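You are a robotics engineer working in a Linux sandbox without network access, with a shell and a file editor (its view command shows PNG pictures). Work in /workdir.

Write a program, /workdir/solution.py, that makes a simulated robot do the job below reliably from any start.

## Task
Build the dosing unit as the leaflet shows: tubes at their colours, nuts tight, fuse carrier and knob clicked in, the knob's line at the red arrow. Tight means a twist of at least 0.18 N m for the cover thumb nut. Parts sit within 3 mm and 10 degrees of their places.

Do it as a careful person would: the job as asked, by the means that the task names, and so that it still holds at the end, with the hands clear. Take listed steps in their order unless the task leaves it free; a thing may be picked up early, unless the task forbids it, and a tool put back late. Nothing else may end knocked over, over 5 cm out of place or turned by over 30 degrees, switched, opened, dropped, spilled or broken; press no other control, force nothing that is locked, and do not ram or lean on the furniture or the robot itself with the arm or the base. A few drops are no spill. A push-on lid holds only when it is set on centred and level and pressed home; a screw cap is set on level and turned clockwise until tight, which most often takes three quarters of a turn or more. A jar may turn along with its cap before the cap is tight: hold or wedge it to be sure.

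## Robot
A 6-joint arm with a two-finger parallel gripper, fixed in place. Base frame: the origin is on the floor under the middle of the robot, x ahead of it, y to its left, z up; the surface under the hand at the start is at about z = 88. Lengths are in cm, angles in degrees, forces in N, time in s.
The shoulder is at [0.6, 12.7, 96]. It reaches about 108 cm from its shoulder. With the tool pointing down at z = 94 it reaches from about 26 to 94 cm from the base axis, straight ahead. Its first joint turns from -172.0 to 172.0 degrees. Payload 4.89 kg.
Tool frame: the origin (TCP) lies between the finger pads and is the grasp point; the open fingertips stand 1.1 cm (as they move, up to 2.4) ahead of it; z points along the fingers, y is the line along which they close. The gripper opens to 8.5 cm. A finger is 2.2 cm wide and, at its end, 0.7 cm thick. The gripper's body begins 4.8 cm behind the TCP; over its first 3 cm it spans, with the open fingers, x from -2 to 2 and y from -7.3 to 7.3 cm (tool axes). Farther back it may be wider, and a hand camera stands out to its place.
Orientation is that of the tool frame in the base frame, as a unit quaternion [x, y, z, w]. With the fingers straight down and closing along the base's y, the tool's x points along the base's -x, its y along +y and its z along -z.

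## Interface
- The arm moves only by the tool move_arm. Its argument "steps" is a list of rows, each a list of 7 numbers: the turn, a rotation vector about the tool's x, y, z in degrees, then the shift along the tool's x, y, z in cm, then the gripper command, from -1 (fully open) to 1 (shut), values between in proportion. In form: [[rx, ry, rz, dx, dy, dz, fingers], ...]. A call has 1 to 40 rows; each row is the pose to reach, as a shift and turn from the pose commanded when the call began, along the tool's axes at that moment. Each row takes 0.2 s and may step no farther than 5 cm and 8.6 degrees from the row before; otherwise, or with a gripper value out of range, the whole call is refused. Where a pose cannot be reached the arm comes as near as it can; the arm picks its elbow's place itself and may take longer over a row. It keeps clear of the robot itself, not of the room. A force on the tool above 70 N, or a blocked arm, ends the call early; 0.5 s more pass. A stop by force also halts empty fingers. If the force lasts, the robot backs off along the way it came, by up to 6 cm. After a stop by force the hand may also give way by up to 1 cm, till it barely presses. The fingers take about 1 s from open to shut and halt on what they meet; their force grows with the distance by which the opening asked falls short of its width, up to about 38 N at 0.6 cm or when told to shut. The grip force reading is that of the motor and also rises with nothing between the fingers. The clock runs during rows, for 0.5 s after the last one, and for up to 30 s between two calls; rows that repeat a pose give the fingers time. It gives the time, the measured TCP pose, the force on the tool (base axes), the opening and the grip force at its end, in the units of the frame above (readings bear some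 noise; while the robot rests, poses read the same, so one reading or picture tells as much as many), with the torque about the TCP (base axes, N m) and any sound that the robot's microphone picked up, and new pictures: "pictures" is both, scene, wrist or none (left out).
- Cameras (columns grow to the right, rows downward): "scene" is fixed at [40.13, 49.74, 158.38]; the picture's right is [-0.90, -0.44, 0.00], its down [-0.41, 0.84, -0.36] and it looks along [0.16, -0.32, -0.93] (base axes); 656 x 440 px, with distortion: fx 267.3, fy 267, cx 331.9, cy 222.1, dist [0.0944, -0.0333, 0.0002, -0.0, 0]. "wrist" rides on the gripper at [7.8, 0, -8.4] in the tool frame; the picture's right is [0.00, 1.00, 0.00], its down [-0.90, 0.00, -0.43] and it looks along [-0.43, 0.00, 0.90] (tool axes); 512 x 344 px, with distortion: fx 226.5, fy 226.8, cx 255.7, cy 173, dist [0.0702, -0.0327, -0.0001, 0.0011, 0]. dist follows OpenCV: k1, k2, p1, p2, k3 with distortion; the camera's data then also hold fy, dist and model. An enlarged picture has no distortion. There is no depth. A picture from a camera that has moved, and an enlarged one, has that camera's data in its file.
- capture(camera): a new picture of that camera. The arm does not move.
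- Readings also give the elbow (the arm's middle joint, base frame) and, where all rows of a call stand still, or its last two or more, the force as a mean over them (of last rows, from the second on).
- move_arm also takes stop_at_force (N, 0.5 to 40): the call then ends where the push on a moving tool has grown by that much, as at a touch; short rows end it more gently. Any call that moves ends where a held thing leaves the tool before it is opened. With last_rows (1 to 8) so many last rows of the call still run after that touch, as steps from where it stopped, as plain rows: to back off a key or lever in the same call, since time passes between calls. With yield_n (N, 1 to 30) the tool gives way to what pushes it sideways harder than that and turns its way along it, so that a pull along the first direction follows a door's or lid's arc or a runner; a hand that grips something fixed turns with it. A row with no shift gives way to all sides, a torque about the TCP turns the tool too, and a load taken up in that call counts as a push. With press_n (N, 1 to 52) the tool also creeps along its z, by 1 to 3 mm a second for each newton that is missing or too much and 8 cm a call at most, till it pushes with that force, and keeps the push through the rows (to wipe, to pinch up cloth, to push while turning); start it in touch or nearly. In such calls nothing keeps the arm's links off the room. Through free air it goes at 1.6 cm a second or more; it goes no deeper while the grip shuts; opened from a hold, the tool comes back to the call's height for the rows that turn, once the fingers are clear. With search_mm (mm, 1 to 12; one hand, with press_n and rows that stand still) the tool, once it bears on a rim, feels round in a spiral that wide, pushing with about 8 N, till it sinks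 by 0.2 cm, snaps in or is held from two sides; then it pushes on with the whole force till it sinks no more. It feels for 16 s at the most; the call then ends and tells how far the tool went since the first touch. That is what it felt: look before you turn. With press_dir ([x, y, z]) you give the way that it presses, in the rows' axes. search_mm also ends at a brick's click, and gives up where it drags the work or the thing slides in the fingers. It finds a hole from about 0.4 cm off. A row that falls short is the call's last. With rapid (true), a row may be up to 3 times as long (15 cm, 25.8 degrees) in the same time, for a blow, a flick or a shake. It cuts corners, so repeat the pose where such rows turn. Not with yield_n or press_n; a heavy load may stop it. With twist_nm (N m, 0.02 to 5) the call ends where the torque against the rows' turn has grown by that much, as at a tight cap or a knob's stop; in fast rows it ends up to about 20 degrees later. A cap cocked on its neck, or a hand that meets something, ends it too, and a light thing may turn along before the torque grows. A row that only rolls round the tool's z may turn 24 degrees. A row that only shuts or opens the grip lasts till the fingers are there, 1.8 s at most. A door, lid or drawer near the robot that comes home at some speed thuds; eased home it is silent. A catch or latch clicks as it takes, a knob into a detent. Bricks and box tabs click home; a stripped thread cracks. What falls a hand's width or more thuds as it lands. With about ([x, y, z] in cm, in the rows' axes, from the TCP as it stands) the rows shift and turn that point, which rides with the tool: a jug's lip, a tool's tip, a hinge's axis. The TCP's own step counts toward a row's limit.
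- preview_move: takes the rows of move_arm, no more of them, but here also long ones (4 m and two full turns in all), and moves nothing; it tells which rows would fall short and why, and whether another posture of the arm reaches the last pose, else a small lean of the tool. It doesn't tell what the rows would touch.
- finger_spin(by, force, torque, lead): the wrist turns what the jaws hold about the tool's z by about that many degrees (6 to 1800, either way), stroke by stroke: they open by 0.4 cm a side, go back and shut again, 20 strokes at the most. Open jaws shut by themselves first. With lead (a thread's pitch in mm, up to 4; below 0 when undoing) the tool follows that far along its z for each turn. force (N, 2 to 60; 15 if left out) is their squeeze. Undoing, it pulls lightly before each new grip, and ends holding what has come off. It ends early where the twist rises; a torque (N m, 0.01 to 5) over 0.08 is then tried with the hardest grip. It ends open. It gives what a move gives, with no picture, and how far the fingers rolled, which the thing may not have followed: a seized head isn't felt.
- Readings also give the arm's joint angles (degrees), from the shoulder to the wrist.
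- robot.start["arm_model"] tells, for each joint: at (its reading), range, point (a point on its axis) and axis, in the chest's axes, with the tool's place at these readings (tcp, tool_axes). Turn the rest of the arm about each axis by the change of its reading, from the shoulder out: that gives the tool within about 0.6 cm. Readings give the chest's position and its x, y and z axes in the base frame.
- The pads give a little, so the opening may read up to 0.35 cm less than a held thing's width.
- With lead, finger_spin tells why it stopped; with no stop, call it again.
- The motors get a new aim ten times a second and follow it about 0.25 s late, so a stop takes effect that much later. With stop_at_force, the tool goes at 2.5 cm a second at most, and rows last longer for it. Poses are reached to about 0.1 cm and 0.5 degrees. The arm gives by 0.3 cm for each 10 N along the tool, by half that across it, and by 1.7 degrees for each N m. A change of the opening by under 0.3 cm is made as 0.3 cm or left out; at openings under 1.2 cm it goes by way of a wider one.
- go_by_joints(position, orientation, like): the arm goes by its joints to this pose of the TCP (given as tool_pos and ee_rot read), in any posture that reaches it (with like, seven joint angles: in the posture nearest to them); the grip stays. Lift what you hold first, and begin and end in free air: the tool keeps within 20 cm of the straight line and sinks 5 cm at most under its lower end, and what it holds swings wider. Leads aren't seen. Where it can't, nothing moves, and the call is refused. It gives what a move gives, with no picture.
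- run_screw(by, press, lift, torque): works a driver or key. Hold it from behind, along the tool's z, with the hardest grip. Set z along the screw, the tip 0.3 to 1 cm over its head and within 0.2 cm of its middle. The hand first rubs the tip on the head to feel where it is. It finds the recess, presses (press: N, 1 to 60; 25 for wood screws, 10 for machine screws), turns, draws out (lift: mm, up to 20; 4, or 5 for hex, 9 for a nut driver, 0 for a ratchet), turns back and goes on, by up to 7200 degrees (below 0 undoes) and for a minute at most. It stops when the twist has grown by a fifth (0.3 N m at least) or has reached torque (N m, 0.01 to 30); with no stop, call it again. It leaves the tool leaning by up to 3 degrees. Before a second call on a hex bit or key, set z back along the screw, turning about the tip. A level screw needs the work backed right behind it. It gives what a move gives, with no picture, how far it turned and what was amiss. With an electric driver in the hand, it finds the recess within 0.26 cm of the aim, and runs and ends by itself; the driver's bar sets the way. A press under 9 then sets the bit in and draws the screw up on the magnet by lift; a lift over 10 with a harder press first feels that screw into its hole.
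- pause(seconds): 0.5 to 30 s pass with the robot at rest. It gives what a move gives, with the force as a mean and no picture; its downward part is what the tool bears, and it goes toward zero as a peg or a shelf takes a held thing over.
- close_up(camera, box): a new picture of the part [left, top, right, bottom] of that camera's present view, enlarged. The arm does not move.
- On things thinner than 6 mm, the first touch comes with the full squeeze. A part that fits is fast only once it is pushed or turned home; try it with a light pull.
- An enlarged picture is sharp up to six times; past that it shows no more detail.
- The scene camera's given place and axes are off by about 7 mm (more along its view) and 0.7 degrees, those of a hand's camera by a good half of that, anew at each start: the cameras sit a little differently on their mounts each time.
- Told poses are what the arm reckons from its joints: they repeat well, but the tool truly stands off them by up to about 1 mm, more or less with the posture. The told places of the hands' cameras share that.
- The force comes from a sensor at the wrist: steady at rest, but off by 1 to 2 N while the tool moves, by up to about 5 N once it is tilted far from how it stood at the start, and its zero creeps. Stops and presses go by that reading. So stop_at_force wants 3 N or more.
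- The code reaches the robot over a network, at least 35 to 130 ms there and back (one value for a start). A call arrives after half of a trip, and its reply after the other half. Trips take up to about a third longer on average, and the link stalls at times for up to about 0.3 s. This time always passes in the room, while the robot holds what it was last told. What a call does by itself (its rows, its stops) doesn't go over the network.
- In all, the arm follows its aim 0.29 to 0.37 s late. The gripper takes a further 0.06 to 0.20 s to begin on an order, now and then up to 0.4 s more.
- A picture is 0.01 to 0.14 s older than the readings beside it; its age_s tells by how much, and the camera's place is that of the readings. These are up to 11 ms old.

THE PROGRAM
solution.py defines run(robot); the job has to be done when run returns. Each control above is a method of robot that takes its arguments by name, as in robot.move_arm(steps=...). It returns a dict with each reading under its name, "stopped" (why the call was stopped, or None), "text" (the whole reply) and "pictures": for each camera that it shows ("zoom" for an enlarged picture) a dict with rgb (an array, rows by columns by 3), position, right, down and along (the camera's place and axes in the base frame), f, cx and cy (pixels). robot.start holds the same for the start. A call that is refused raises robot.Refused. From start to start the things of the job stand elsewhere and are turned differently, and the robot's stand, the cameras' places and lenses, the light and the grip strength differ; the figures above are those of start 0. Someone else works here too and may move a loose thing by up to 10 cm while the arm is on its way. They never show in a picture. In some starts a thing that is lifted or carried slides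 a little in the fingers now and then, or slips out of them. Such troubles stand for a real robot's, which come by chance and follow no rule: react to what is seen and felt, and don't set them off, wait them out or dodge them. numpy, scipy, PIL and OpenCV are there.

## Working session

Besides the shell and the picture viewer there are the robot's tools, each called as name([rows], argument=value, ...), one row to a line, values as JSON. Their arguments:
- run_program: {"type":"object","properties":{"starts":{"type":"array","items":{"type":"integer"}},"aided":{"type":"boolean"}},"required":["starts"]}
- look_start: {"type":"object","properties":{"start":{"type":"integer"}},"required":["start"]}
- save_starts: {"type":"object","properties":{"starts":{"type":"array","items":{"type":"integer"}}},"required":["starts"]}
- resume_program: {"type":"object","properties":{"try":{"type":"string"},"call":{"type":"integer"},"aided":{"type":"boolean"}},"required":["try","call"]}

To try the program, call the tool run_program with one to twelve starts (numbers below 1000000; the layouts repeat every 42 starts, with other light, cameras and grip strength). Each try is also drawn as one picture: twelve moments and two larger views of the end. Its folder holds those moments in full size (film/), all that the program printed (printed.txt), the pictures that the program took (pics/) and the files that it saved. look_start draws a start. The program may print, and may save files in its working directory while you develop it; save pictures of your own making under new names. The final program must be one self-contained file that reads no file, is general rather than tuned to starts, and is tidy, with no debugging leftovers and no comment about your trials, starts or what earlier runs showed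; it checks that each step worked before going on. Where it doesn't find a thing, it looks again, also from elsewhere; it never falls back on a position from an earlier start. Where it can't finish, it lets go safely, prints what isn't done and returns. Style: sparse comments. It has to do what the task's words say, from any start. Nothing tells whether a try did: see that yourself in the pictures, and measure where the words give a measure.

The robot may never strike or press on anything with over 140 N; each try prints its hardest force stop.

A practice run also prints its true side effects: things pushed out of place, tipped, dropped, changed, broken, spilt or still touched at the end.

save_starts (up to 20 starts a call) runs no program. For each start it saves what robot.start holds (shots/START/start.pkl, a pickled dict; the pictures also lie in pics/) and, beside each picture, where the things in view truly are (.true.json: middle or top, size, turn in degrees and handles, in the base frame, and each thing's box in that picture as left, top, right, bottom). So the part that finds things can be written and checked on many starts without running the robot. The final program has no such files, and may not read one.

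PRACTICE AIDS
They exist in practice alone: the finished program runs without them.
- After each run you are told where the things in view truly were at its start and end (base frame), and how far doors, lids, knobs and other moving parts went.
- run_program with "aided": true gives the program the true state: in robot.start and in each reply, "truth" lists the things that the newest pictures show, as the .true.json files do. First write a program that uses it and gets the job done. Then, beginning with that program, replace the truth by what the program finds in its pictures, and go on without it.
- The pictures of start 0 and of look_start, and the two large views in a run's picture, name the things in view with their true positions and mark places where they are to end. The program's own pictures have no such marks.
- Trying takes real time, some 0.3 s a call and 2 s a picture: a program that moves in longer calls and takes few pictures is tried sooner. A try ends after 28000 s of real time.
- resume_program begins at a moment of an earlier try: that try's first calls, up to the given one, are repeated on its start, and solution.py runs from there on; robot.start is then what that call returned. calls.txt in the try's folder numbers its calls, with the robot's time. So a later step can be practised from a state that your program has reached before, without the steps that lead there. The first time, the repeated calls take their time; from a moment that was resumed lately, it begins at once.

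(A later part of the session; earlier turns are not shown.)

View /workdir/runs/005_start0/film.png

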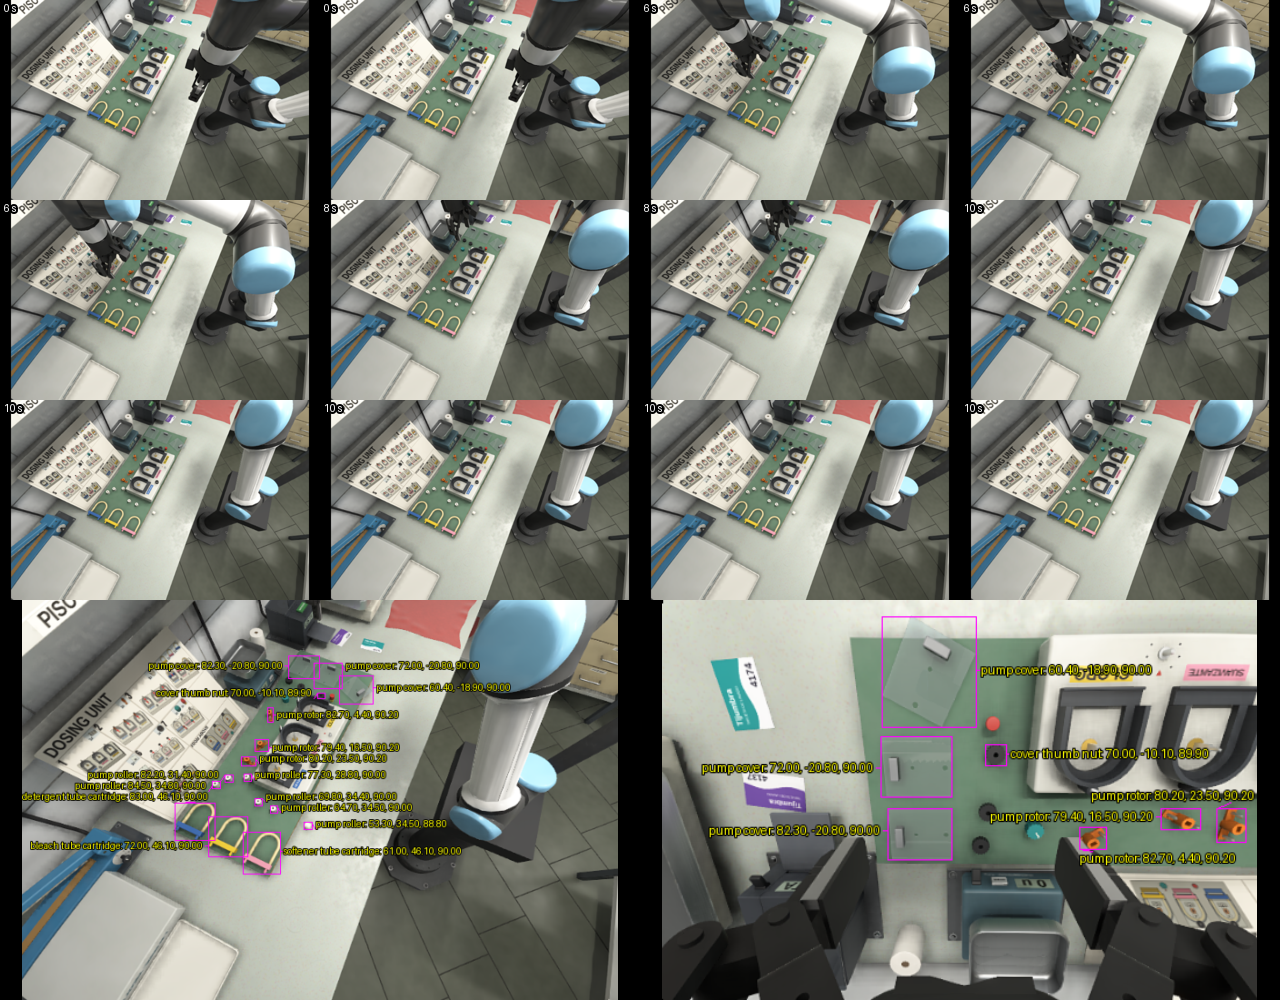

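```bash
cd /workdir/runs/005_start0/pics && python3 -c "
import cv2,numpy as np
L=lambda n:cv2.imread(n)
a=np.vstack([np.hstack([L('003_zoom.png'),L('004_zoom.png')]),np.hstack([L('005_zoom.png'),L('006_zoom.png')])]) if 0 else None
ims=[cv2.resize(L(f'00{i}_zoom.png'),(768,520),interpolation=cv2.INTER_CUBIC) for i in (3,4,5,6)]
a=np.vstack([np.hstack(ims[:2]),np.hstack(ims[2:])])
cv2.imwrite('/workdir/tmp/a.png',a[::-1,::-1])
cv2.imwrite('/workdir/tmp/b.png',cv2.resize(L('002_wrist.png'),None,fx=2,fy=2,interpolation=cv2.INTER_CUBIC))
"
```

```text
(no output)
```

View /workdir/tmp/a.png

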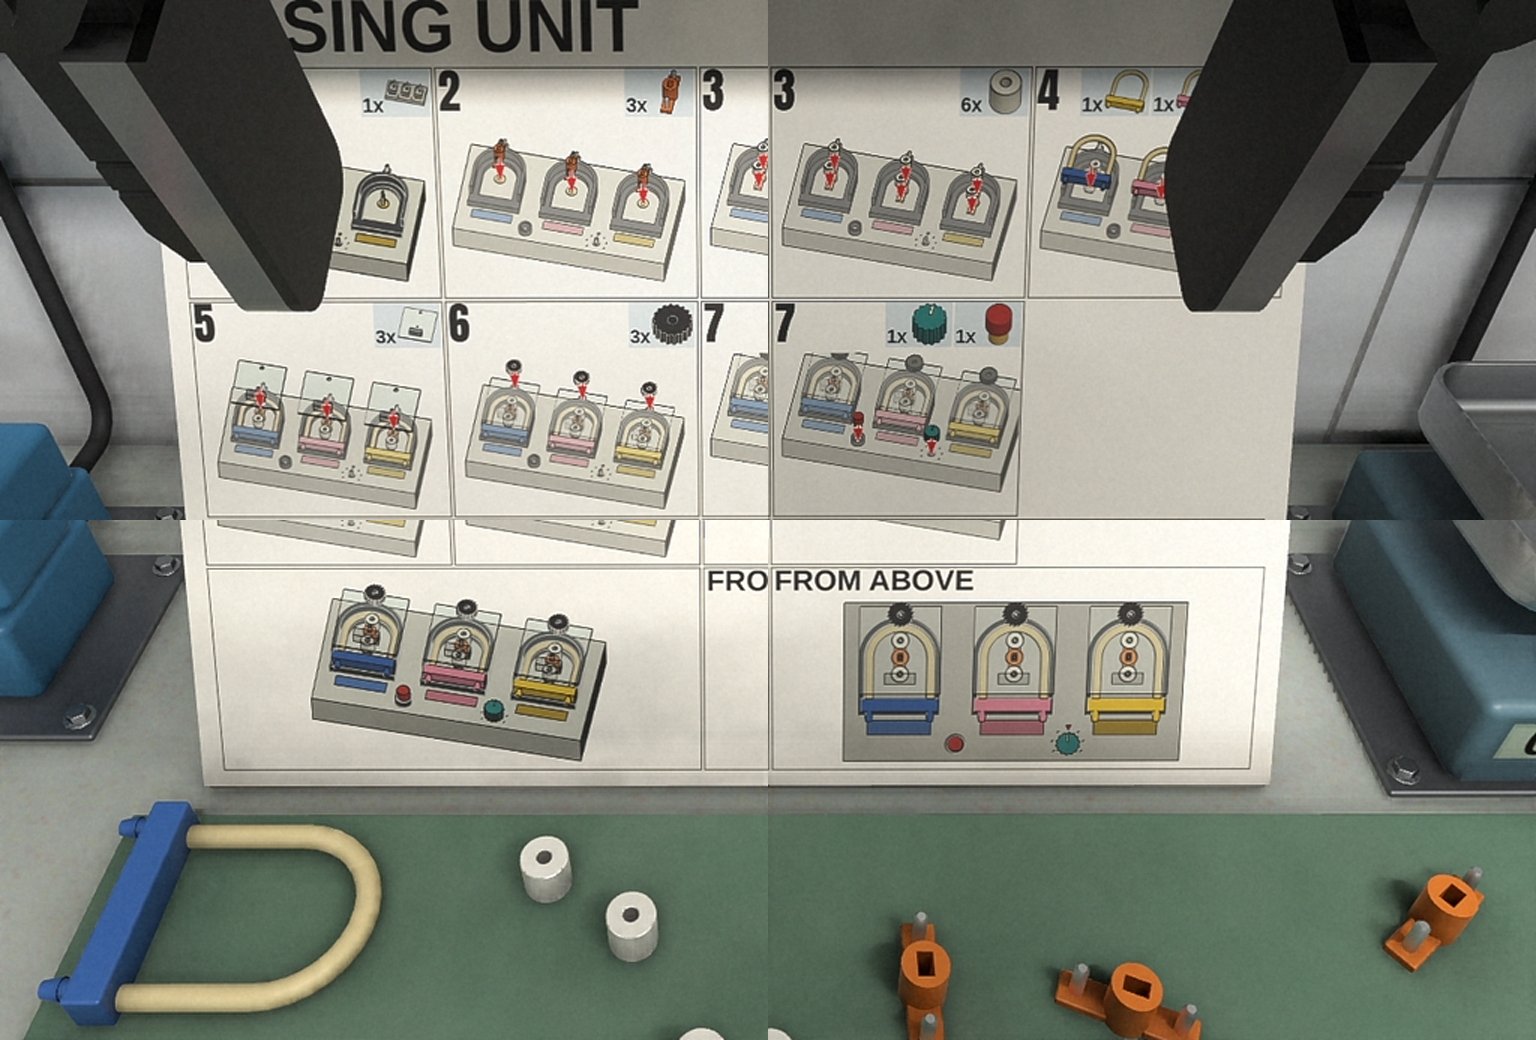

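View /workdir/tmp/b.png

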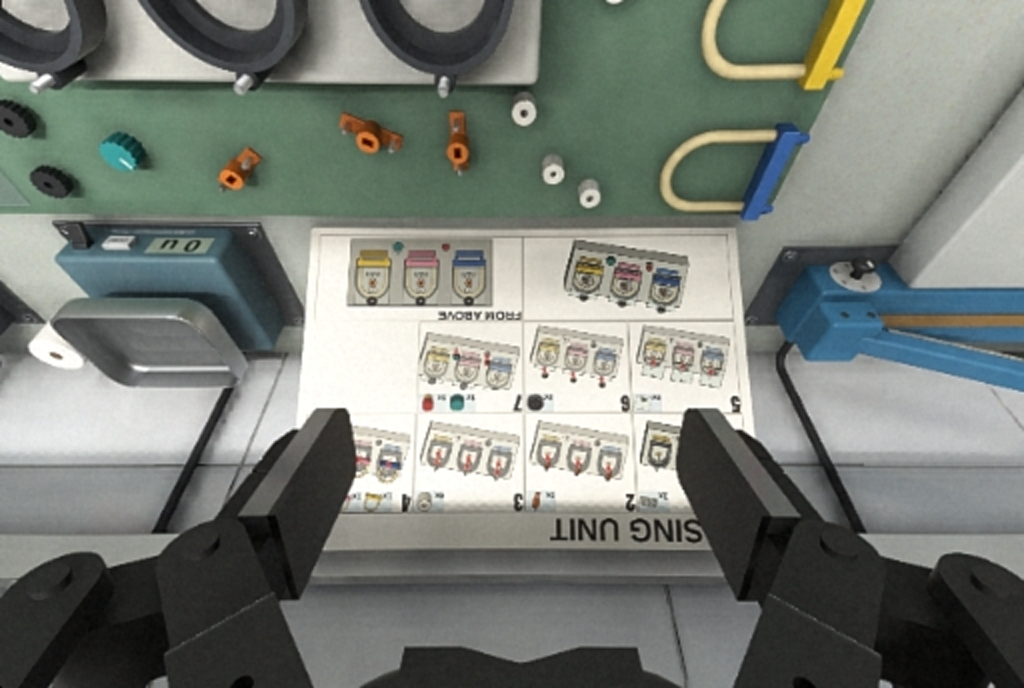

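```bash
cd /workdir && cat > mont.py <<'EOF'
import sys,cv2,numpy as np
def mont(files,out='/workdir/tmp/a.png',cols=2,w=768,flip=False):
    ims=[]
    for f in files:
        im=cv2.imread(f) if isinstance(f,str) else f
        h=int(w*0.672)
        s=min(w/im.shape[1],h/im.shape[0])
        im=cv2.resize(im,None,fx=s,fy=s,interpolation=cv2.INTER_CUBIC if s>1 else cv2.INTER_AREA)
        if flip: im=im[::-1,::-1]
        c=np.zeros((h,w,3),np.uint8); c[:im.shape[0],:im.shape[1]]=im[:h,:w]
        if isinstance(f,str): cv2.putText(c,f.split('/')[-1][:-4],(5,16),0,0.5,(0,0,255),1)
        ims.append(c)
    while len(ims)%cols: ims.append(ims[0]*0)
    cv2.imwrite(out,np.vstack([np.hstack(ims[i:i+cols]) for i in range(0,len(ims),cols)]))
if __name__=='__main__':
    mont(sys.argv[3:],cols=int(sys.argv[1]),w=int(sys.argv[2]))
EOF
cd runs/005_start0/pics && python3 /workdir/mont.py 2 768 007_wrist.png 008_zoom.png 009_wrist.png 010_zoom.png 011_wrist.png 012_zoom.png
```

```text
(no output)
```

View /workdir/tmp/a.png

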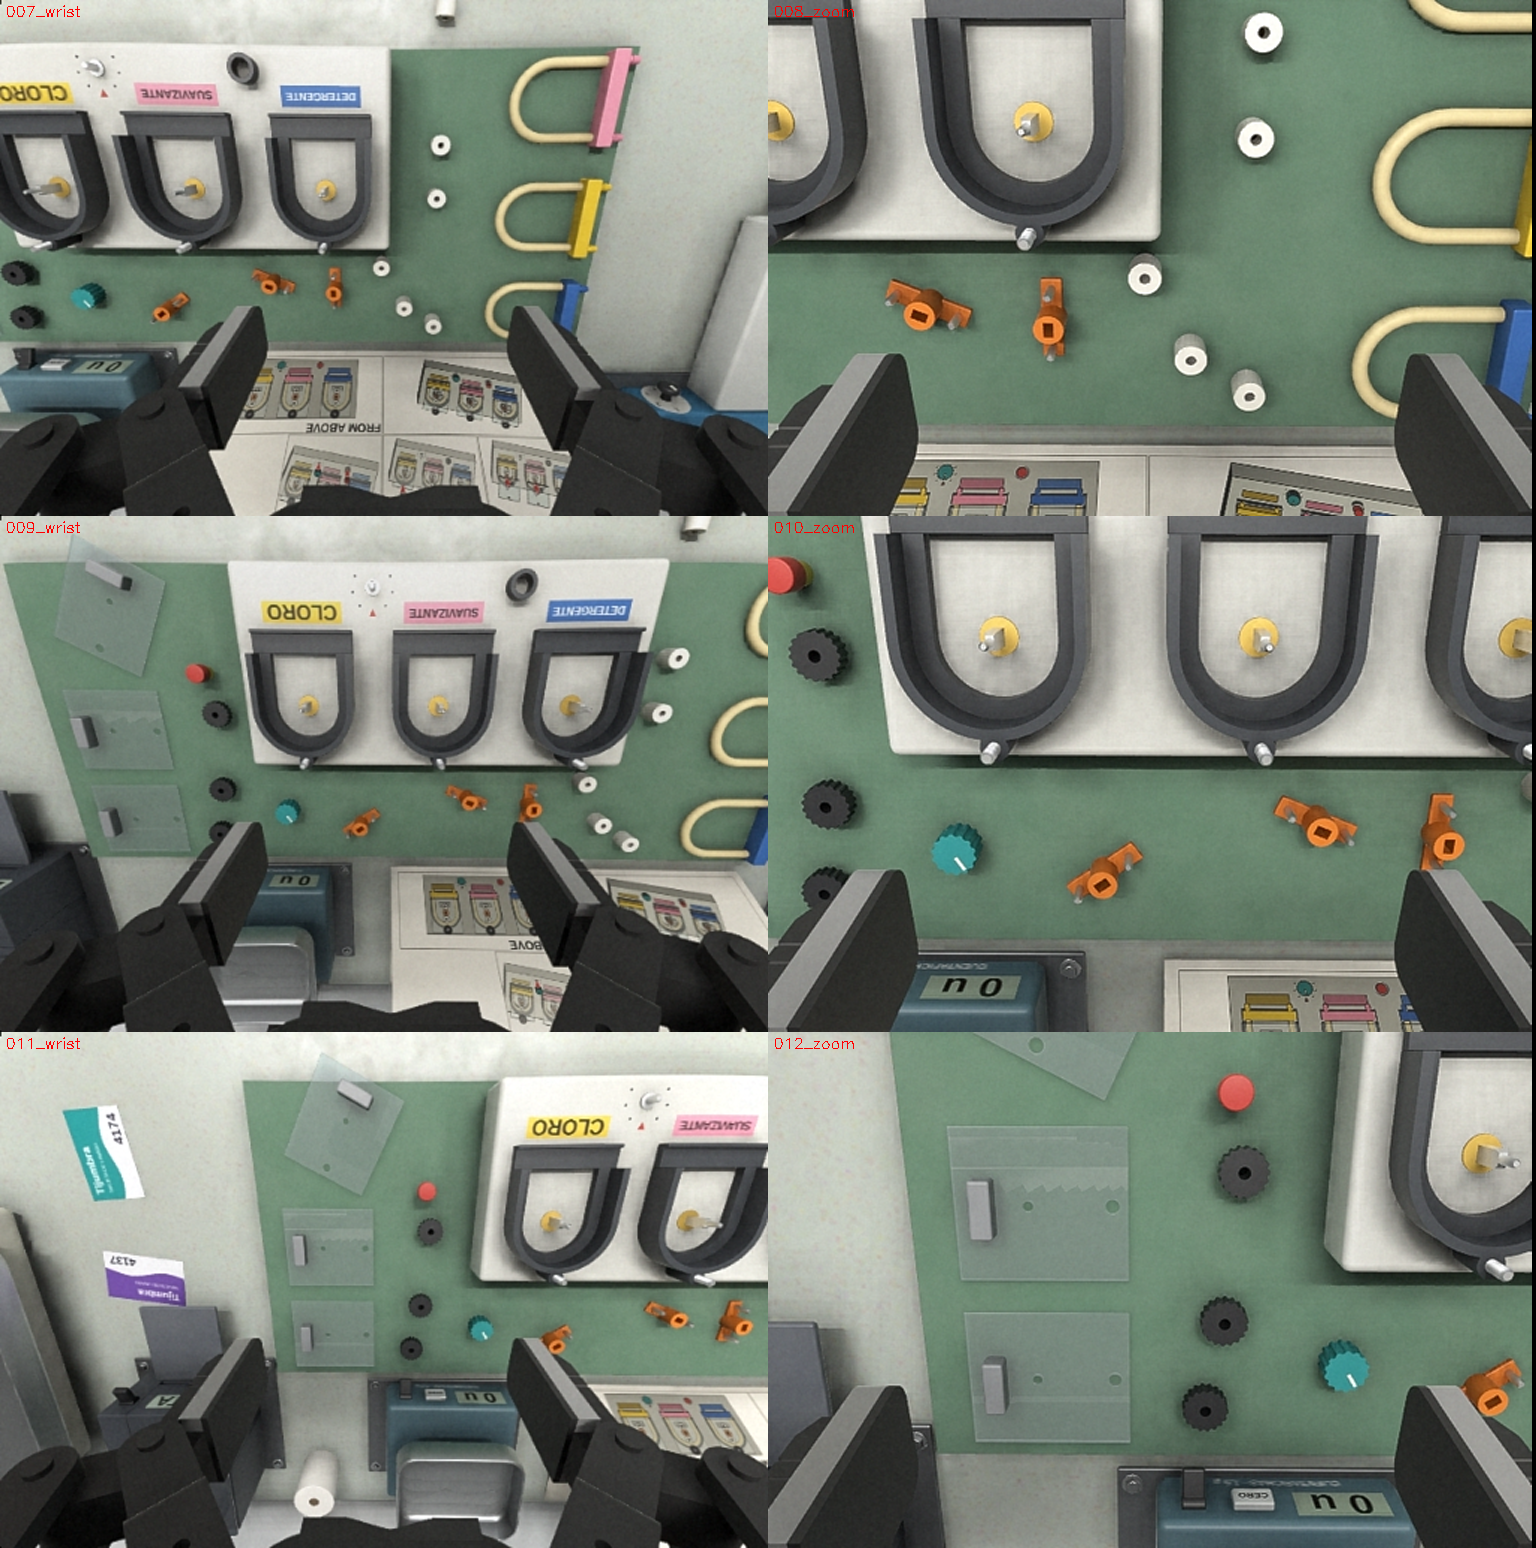

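```bash
cd /workdir && cat > tmp/lay.py <<'EOF'
import json,pickle,numpy as np
for s in list(range(44))+[84]:
    t=json.load(open(f'shots/{s}/pics/000_scene.true.json'))['things']
    d=pickle.load(open(f'shots/{s}/start.pkl','rb'))
    det=[x for x in t if x['name'].startswith('det')]
    bl=[x for x in t if x['name'].startswith('ble')]
    print(s,len(t),d['tool_pos'],d['ee_rot'],[(x['centre'],x['yaw']) for x in det+bl], sorted(set(x['name'] for x in t)-{'pump rotor','pump roller','pump cover','cover thumb nut','detergent tube cartridge','bleach tube cartridge','softener tube cartridge'}), [(x['name'][:10],x['tilt']) for x in t if x['tilt']>3])
EOF
python3 tmp/lay.py
```

```text
0 16 [38.1, 28.17, 123.69] [0.0, 1.0, 0.0, 0.0] [([83.0, 46.1, 90.0], 180.0), ([72.0, 46.1, 90.0], 180.0)] [] [('pump rolle', 90)]
1 16 [8.22, 53.19, 117.57] [0.0, 1.0, 0.0, 0.0] [([26.1, 91.3, 90.0], -135.0), ([18.3, 83.5, 90.0], -135.0)] [] [('pump cover', 8)]
2 16 [31.3, 35.01, 116.76] [0.0, 1.0, 0.0, 0.0] [([40.2, 77.1, 90.0], -135.0), ([32.5, 69.4, 90.0], -135.0)] [] []
3 16 [41.21, 17.52, 122.19] [0.0, 1.0, 0.0, 0.001] [([40.2, 77.1, 90.0], -135.0), ([32.5, 69.4, 90.0], -135.0)] [] [('pump cover', 8)]
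4 16 [36.16, 33.04, 123.75] [0.0, 1.0, 0.0, 0.0] [([83.0, 36.1, 90.0], -180.0), ([72.0, 36.1, 90.0], -180.0)] [] [('pump cover', 11), ('pump cover', 13)]
5 16 [38.98, 38.45, 121.97] [0.0, 1.0, 0.0, 0.001] [([40.2, 77.1, 90.0], -135.0), ([32.5, 69.4, 90.0], -135.0)] [] [('pump cover', 8), ('pump cover', 10)]
6 16 [46.25, -10.45, 123.97] [0.0, 1.0, -0.001, 0.001] [([77.1, -33.2, 90.0], 135.0), ([69.4, -25.4, 90.0], 135.0)] [] []
7 16 [34.86, 32.15, 124.95] [0.0, 1.0, 0.0, 0.001] [([88.0, 31.1, 90.0], 180.0), ([77.0, 31.1, 90.0], 180.0)] [] [('pump cover', 10), ('pump cover', 10)]
8 16 [28.35, 38.05, 120.24] [0.0, 1.0, 0.0, 0.001] [([40.2, 84.2, 90.0], -135.0), ([32.5, 76.4, 90.0], -135.0)] [] [('pump cover', 9), ('pump cover', 12)]
9 16 [44.69, -20.83, 122.66] [0.0, 1.0, -0.001, -0.001] [([83.0, 31.1, 90.0], -180.0), ([72.0, 31.1, 90.0], -180.0)] [] [('pump cover', 8)]
10 16 [47.68, 2.43, 119.12] [0.0, 1.0, 0.0, 0.001] [([98.3, -19.1, 90.0], 135.0), ([90.6, -11.3, 90.0], 135.0)] [] [('pump cover', 11)]
11 16 [31.78, 22.3, 124.92] [-0.001, 1.0, 0.0, 0.0] [([36.7, 87.7, 90.0], -135.0), ([28.9, 80.0, 90.0], -135.0)] [] [('pump cover', 12), ('softener t', 9)]
12 16 [4.91, -46.16, 113.05] [0.001, 1.0, 0.0, -0.002] [([80.7, -43.8, 90.0], 135.0), ([72.9, -36.0, 90.0], 135.0)] [] []
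13 16 [47.36, -2.41, 126.0] [-0.001, 1.0, 0.0, 0.0] [([91.3, -26.1, 90.0], 135.0), ([83.5, -18.3, 90.0], 135.0)] [] [('pump cover', 7)]
14 16 [-3.01, -55.97, 116.0] [0.0, 1.0, 0.0, 0.0] [([80.7, -43.8, 90.0], 135.0), ([72.9, -36.0, 90.0], 135.0)] [] [('pump cover', 12)]
15 16 [27.01, 49.14, 115.85] [0.0, 1.0, 0.0, 0.0] [([43.8, 73.6, 90.0], -135.0), ([36.0, 65.8, 90.0], -135.0)] [] []
16 16 [55.12, -14.22, 119.68] [-0.002, 1.0, -0.001, 0.001] [([83.0, 26.1, 90.0], -180.0), ([72.0, 26.1, 90.0], -180.0)] [] [('pump cover', 9), ('pump cover', 11)]
17 16 [52.76, -18.89, 122.11] [0.0, 1.0, 0.0, 0.0] [([83.0, 36.1, 90.0], -180.0), ([72.0, 36.1, 90.0], -180.0)] [] [('pump cover', 7)]
18 16 [46.61, -5.02, 123.16] [0.0, 1.0, 0.0, 0.0] [([77.1, -40.2, 90.0], 135.0), ([69.4, -32.5, 90.0], 135.0)] [] [('pump rolle', 90), ('pump cover', 13)]
19 16 [45.94, 11.64, 124.27] [0.001, 1.0, 0.001, 0.001] [([88.0, 31.1, 90.0], -180.0), ([77.0, 31.1, 90.0], -180.0)] [] [('pump cover', 7)]
20 16 [29.78, -44.06, 122.31] [0.0, 1.0, 0.0, 0.0] [([84.2, -33.2, 90.0], 135.0), ([76.4, -25.4, 90.0], 135.0)] [] []
21 16 [43.82, -24.01, 125.12] [0.0, 1.0, 0.0, 0.0] [([84.2, -40.2, 90.0], 135.0), ([76.4, -32.5, 90.0], 135.0)] [] [('pump cover', 11)]
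22 16 [53.94, 14.97, 120.22] [0.0, 1.0, 0.0, -0.001] [([83.0, 36.1, 90.0], -180.0), ([72.0, 36.1, 90.0], -180.0)] [] [('pump cover', 8)]
23 16 [47.37, 0.97, 122.24] [-0.001, 1.0, 0.0, 0.0] [([47.3, 70.1, 90.0], -135.0), ([39.5, 62.3, 90.0], -135.0)] [] [('pump cover', 8)]
24 16 [42.81, 13.82, 121.57] [0.0, 1.0, 0.0, 0.0] [([78.0, 36.1, 90.0], -180.0), ([67.0, 36.1, 90.0], -180.0)] [] [('pump cover', 7)]
25 16 [-16.13, -75.89, 113.05] [0.0, 1.0, 0.0, 0.0] [([66.5, -43.8, 90.0], 135.0), ([58.7, -36.0, 90.0], 135.0)] [] []
26 16 [31.39, -36.23, 116.46] [0.0, 1.0, 0.0, 0.0] [([83.0, 16.1, 90.0], -180.0), ([72.0, 16.1, 90.0], -180.0)] [] [('pump cover', 11), ('pump cover', 10)]
27 16 [47.44, 1.08, 122.97] [0.0, 1.0, 0.0, 0.0] [([88.0, 16.1, 90.0], -180.0), ([77.0, 16.1, 90.0], -180.0)] [] [('pump cover', 10)]
28 16 [47.46, 0.38, 123.63] [0.0, 1.0, -0.001, 0.0] [([40.2, 77.1, 90.0], -135.0), ([32.5, 69.4, 90.0], -135.0)] [] [('pump cover', 7)]
29 16 [41.26, 34.39, 122.33] [-0.001, 1.0, -0.001, -0.001] [([83.0, 26.1, 90.0], -180.0), ([72.0, 26.1, 90.0], -180.0)] [] [('pump cover', 8)]
30 16 [28.4, -41.75, 119.1] [0.0, 1.0, 0.0, 0.0] [([84.2, -40.3, 90.0], 135.0), ([76.4, -32.5, 90.0], 135.0)] [] [('pump cover', 9)]
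31 16 [51.57, 4.3, 121.17] [0.0, 1.0, 0.0, 0.001] [([84.2, -33.2, 90.0], 135.0), ([76.4, -25.4, 90.0], 135.0)] [] [('pump cover', 9), ('pump cover', 14)]
32 16 [34.98, 26.3, 123.06] [0.0, 1.0, 0.0, 0.001] [([47.3, 77.1, 90.0], -135.0), ([39.5, 69.4, 90.0], -135.0)] [] []
33 16 [47.6, 29.59, 120.05] [0.001, 1.0, 0.0, -0.001] [([83.0, 46.1, 90.0], -180.0), ([72.0, 46.1, 90.0], -180.0)] [] [('pump cover', 8)]
34 16 [23.4, 50.93, 118.29] [0.0, 1.0, 0.0, 0.001] [([50.9, 73.6, 90.0], -135.0), ([43.1, 65.8, 90.0], -135.0)] [] []
35 16 [37.52, -37.21, 116.7] [0.001, 1.0, 0.0, 0.0] [([91.3, -26.1, 90.0], 135.0), ([83.5, -18.3, 90.0], 135.0)] [] []
36 16 [5.79, 44.82, 120.66] [-0.001, 1.0, 0.0, 0.0] [([43.8, 80.7, 90.0], -135.0), ([36.0, 72.9, 90.0], -135.0)] [] [('pump cover', 10), ('pump cover', 8)]
37 16 [49.05, -25.66, 124.01] [0.0, 1.0, 0.0, 0.0] [([77.1, -40.2, 90.0], 135.0), ([69.4, -32.5, 90.0], 135.0)] [] [('pump cover', 7)]
38 16 [7.5, 55.54, 116.47] [0.0, 1.0, 0.0, -0.001] [([33.2, 84.2, 90.0], -135.0), ([25.4, 76.4, 90.0], -135.0)] [] []
39 16 [55.96, 6.34, 120.24] [0.0, 1.0, 0.0, 0.0] [([93.0, 26.1, 90.0], -180.0), ([82.0, 26.1, 90.0], -180.0)] [] [('pump cover', 8), ('softener t', 9)]
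40 16 [50.94, -23.36, 120.07] [0.0, 1.0, 0.0, 0.0] [([80.7, -36.7, 90.0], 135.0), ([72.9, -28.9, 90.0], 135.0)] [] [('pump cover', 12)]
41 16 [36.58, 30.21, 124.92] [0.0, 1.0, 0.001, 0.001] [([40.2, 84.2, 90.0], -135.0), ([32.5, 76.4, 90.0], -135.0)] [] [('pump cover', 6), ('pump cover', 9)]
42 16 [47.97, -4.11, 125.11] [0.0, 1.0, 0.0, 0.0] [([83.0, 46.1, 90.0], 180.0), ([72.0, 46.1, 90.0], 180.0)] [] [('pump rolle', 90)]
43 16 [36.13, 42.84, 116.02] [0.0, 1.0, 0.0, -0.001] [([26.1, 91.3, 90.0], -135.0), ([18.3, 83.5, 90.0], -135.0)] [] [('pump cover', 8)]
84 16 [39.04, 40.2, 117.57] [0.0, 1.0, 0.0, -0.001] [([83.0, 46.1, 90.0], 180.0), ([72.0, 46.1, 90.0], 180.0)] [] [('pump rolle', 90)]
```

```bash
cd /workdir && cat > tmp/lay2.py <<'EOF'
import json,pickle,numpy as np,cv2
S=14
im=np.full((60*S,100*S,3),255,np.uint8)
def frame(s):
    t=json.load(open(f'/workdir/shots/{s}/pics/000_scene.true.json'))['things']
    det=[x for x in t if x['name'].startswith('det')][0]
    a=np.radians(det['yaw']-180); R=np.array([[np.cos(a),-np.sin(a)],[np.sin(a),np.cos(a)]])
    o=np.array(det['centre'][:2])-R@[11,36.1]
    return R,o,t,np.degrees(a)
if __name__=='__main__':
  col={'pump rotor':(0,128,255),'pump roller':(128,128,128),'pump cover':(255,128,0),'cover thumb nut':(0,0,0)}
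  for s in range(42):
    R,o,t,a=frame(s)
    print(s,round(a),(R.T@o).round(1))
    for x in t:
        p=R.T@(np.array(x['centre'][:2])-o); y=np.radians(x['yaw']-a)
        sx,sy=x['size'][:2]
        Q=np.array([[np.cos(y),-np.sin(y)],[np.sin(y),np.cos(y)]])
        c=np.array([[sx,sy],[sx,-sy],[-sx,-sy],[-sx,sy]])/2@Q.T+p
        px=np.c_[(50-c[:,1])*S,(20-c[:,0])*S].astype(np.int32)
        cv2.polylines(im,[px],True,col.get(x['name'],(255,0,255)),1)
  for i in range(-50,51,10):
    cv2.line(im,((50-i)*S,0),((50-i)*S,9999),(200,255,200)); cv2.putText(im,str(i),((50-i)*S,12),0,.4,0)
    cv2.line(im,(0,(20-i)*S),(9999,(20-i)*S),(200,255,200)); cv2.putText(im,str(i),(0,(20-i)*S),0,.4,0)
  cv2.imwrite('tmp/b.png',im)
EOF
python3 tmp/lay2.py | paste - - - 
cat > tmp/ortho.py <<'EOF'
import sys; sys.path.insert(0,'/workdir/tmp')
from lay2 import *
def proj(c,P):
    d=P-c['position']; z=d@c['along']; x=d@c['right']/z; y=d@c['down']/z
    k=c.get('dist',np.zeros(5)); r2=x*x+y*y; m=1+k[0]*r2+k[1]*r2*r2
    return np.stack([c['f']*(x*m+2*k[2]*x*y+k[3]*(r2+2*x*x))+c['cx'],c.get('fy',c['f'])*(y*m+k[2]*(r2+2*y*y)+2*k[3]*x*y)+c['cy']],-1)
ims=[]
for s in range(42):
    R,o,t,a=frame(s)
    c=pickle.load(open(f'shots/{s}/start.pkl','rb'))['pictures']['scene']
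    X,Y=np.meshgrid(np.arange(20,-32,-1/6),np.arange(48,-45,-1/6),indexing='ij')
    P=np.dstack([X,Y])@R.T+o; P=np.dstack([P,X*0+90.5])
    uv=proj(c,P).astype(np.float32)
    im=cv2.remap(c['rgb'][:,:,::-1],uv,None,cv2.INTER_CUBIC); cv2.putText(im,str(s),(5,300),0,1,(0,0,255),2); ims.append(im)
for k in range(2):
    cv2.imwrite(f'tmp/o{k}.png',np.vstack([np.hstack(ims[i:i+3]) for i in range(21*k,21*k+21,3)]))
EOF
python3 tmp/ortho.py
```

```text
0 0 [72. 10.]	1 -315 [72. 10.]	2 -315 [ 71.9 -10. ]
3 -315 [ 71.9 -10. ]	4 -360 [72. -0.]	5 -315 [ 71.9 -10. ]
6 -45 [67.  -5.1]	7 0 [77. -5.]	8 -315 [77. -5.]
9 -360 [72. -5.]	10 -45 [72.  19.9]	11 -315 [77. -0.]
12 -45 [ 77. -10.]	13 -45 [72. 10.]	14 -45 [ 77. -10.]
15 -315 [ 72. -15.]	16 -360 [ 72. -10.]	17 -360 [72. -0.]
18 -45 [ 71.9 -10. ]	19 -360 [77. -5.]	20 -45 [72. -0.]
21 -45 [77. -5.]	22 -360 [72. -0.]	23 -315 [ 72. -20.]
24 -360 [67. -0.]	25 -45 [ 67. -20.]	26 -360 [ 72. -20.]
27 -360 [ 77. -20.]	28 -315 [ 71.9 -10. ]	29 -360 [ 72. -10.]
30 -45 [77.  -5.1]	31 -45 [72. -0.]	32 -315 [ 77. -15.]
33 -360 [72. 10.]	34 -315 [ 77. -20.]	35 -45 [72. 10.]
36 -315 [ 77. -10.]	37 -45 [ 71.9 -10. ]	38 -315 [72. -0.]
39 -360 [ 82. -10.]	40 -45 [72. -5.]	41 -315 [77. -5.]
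```

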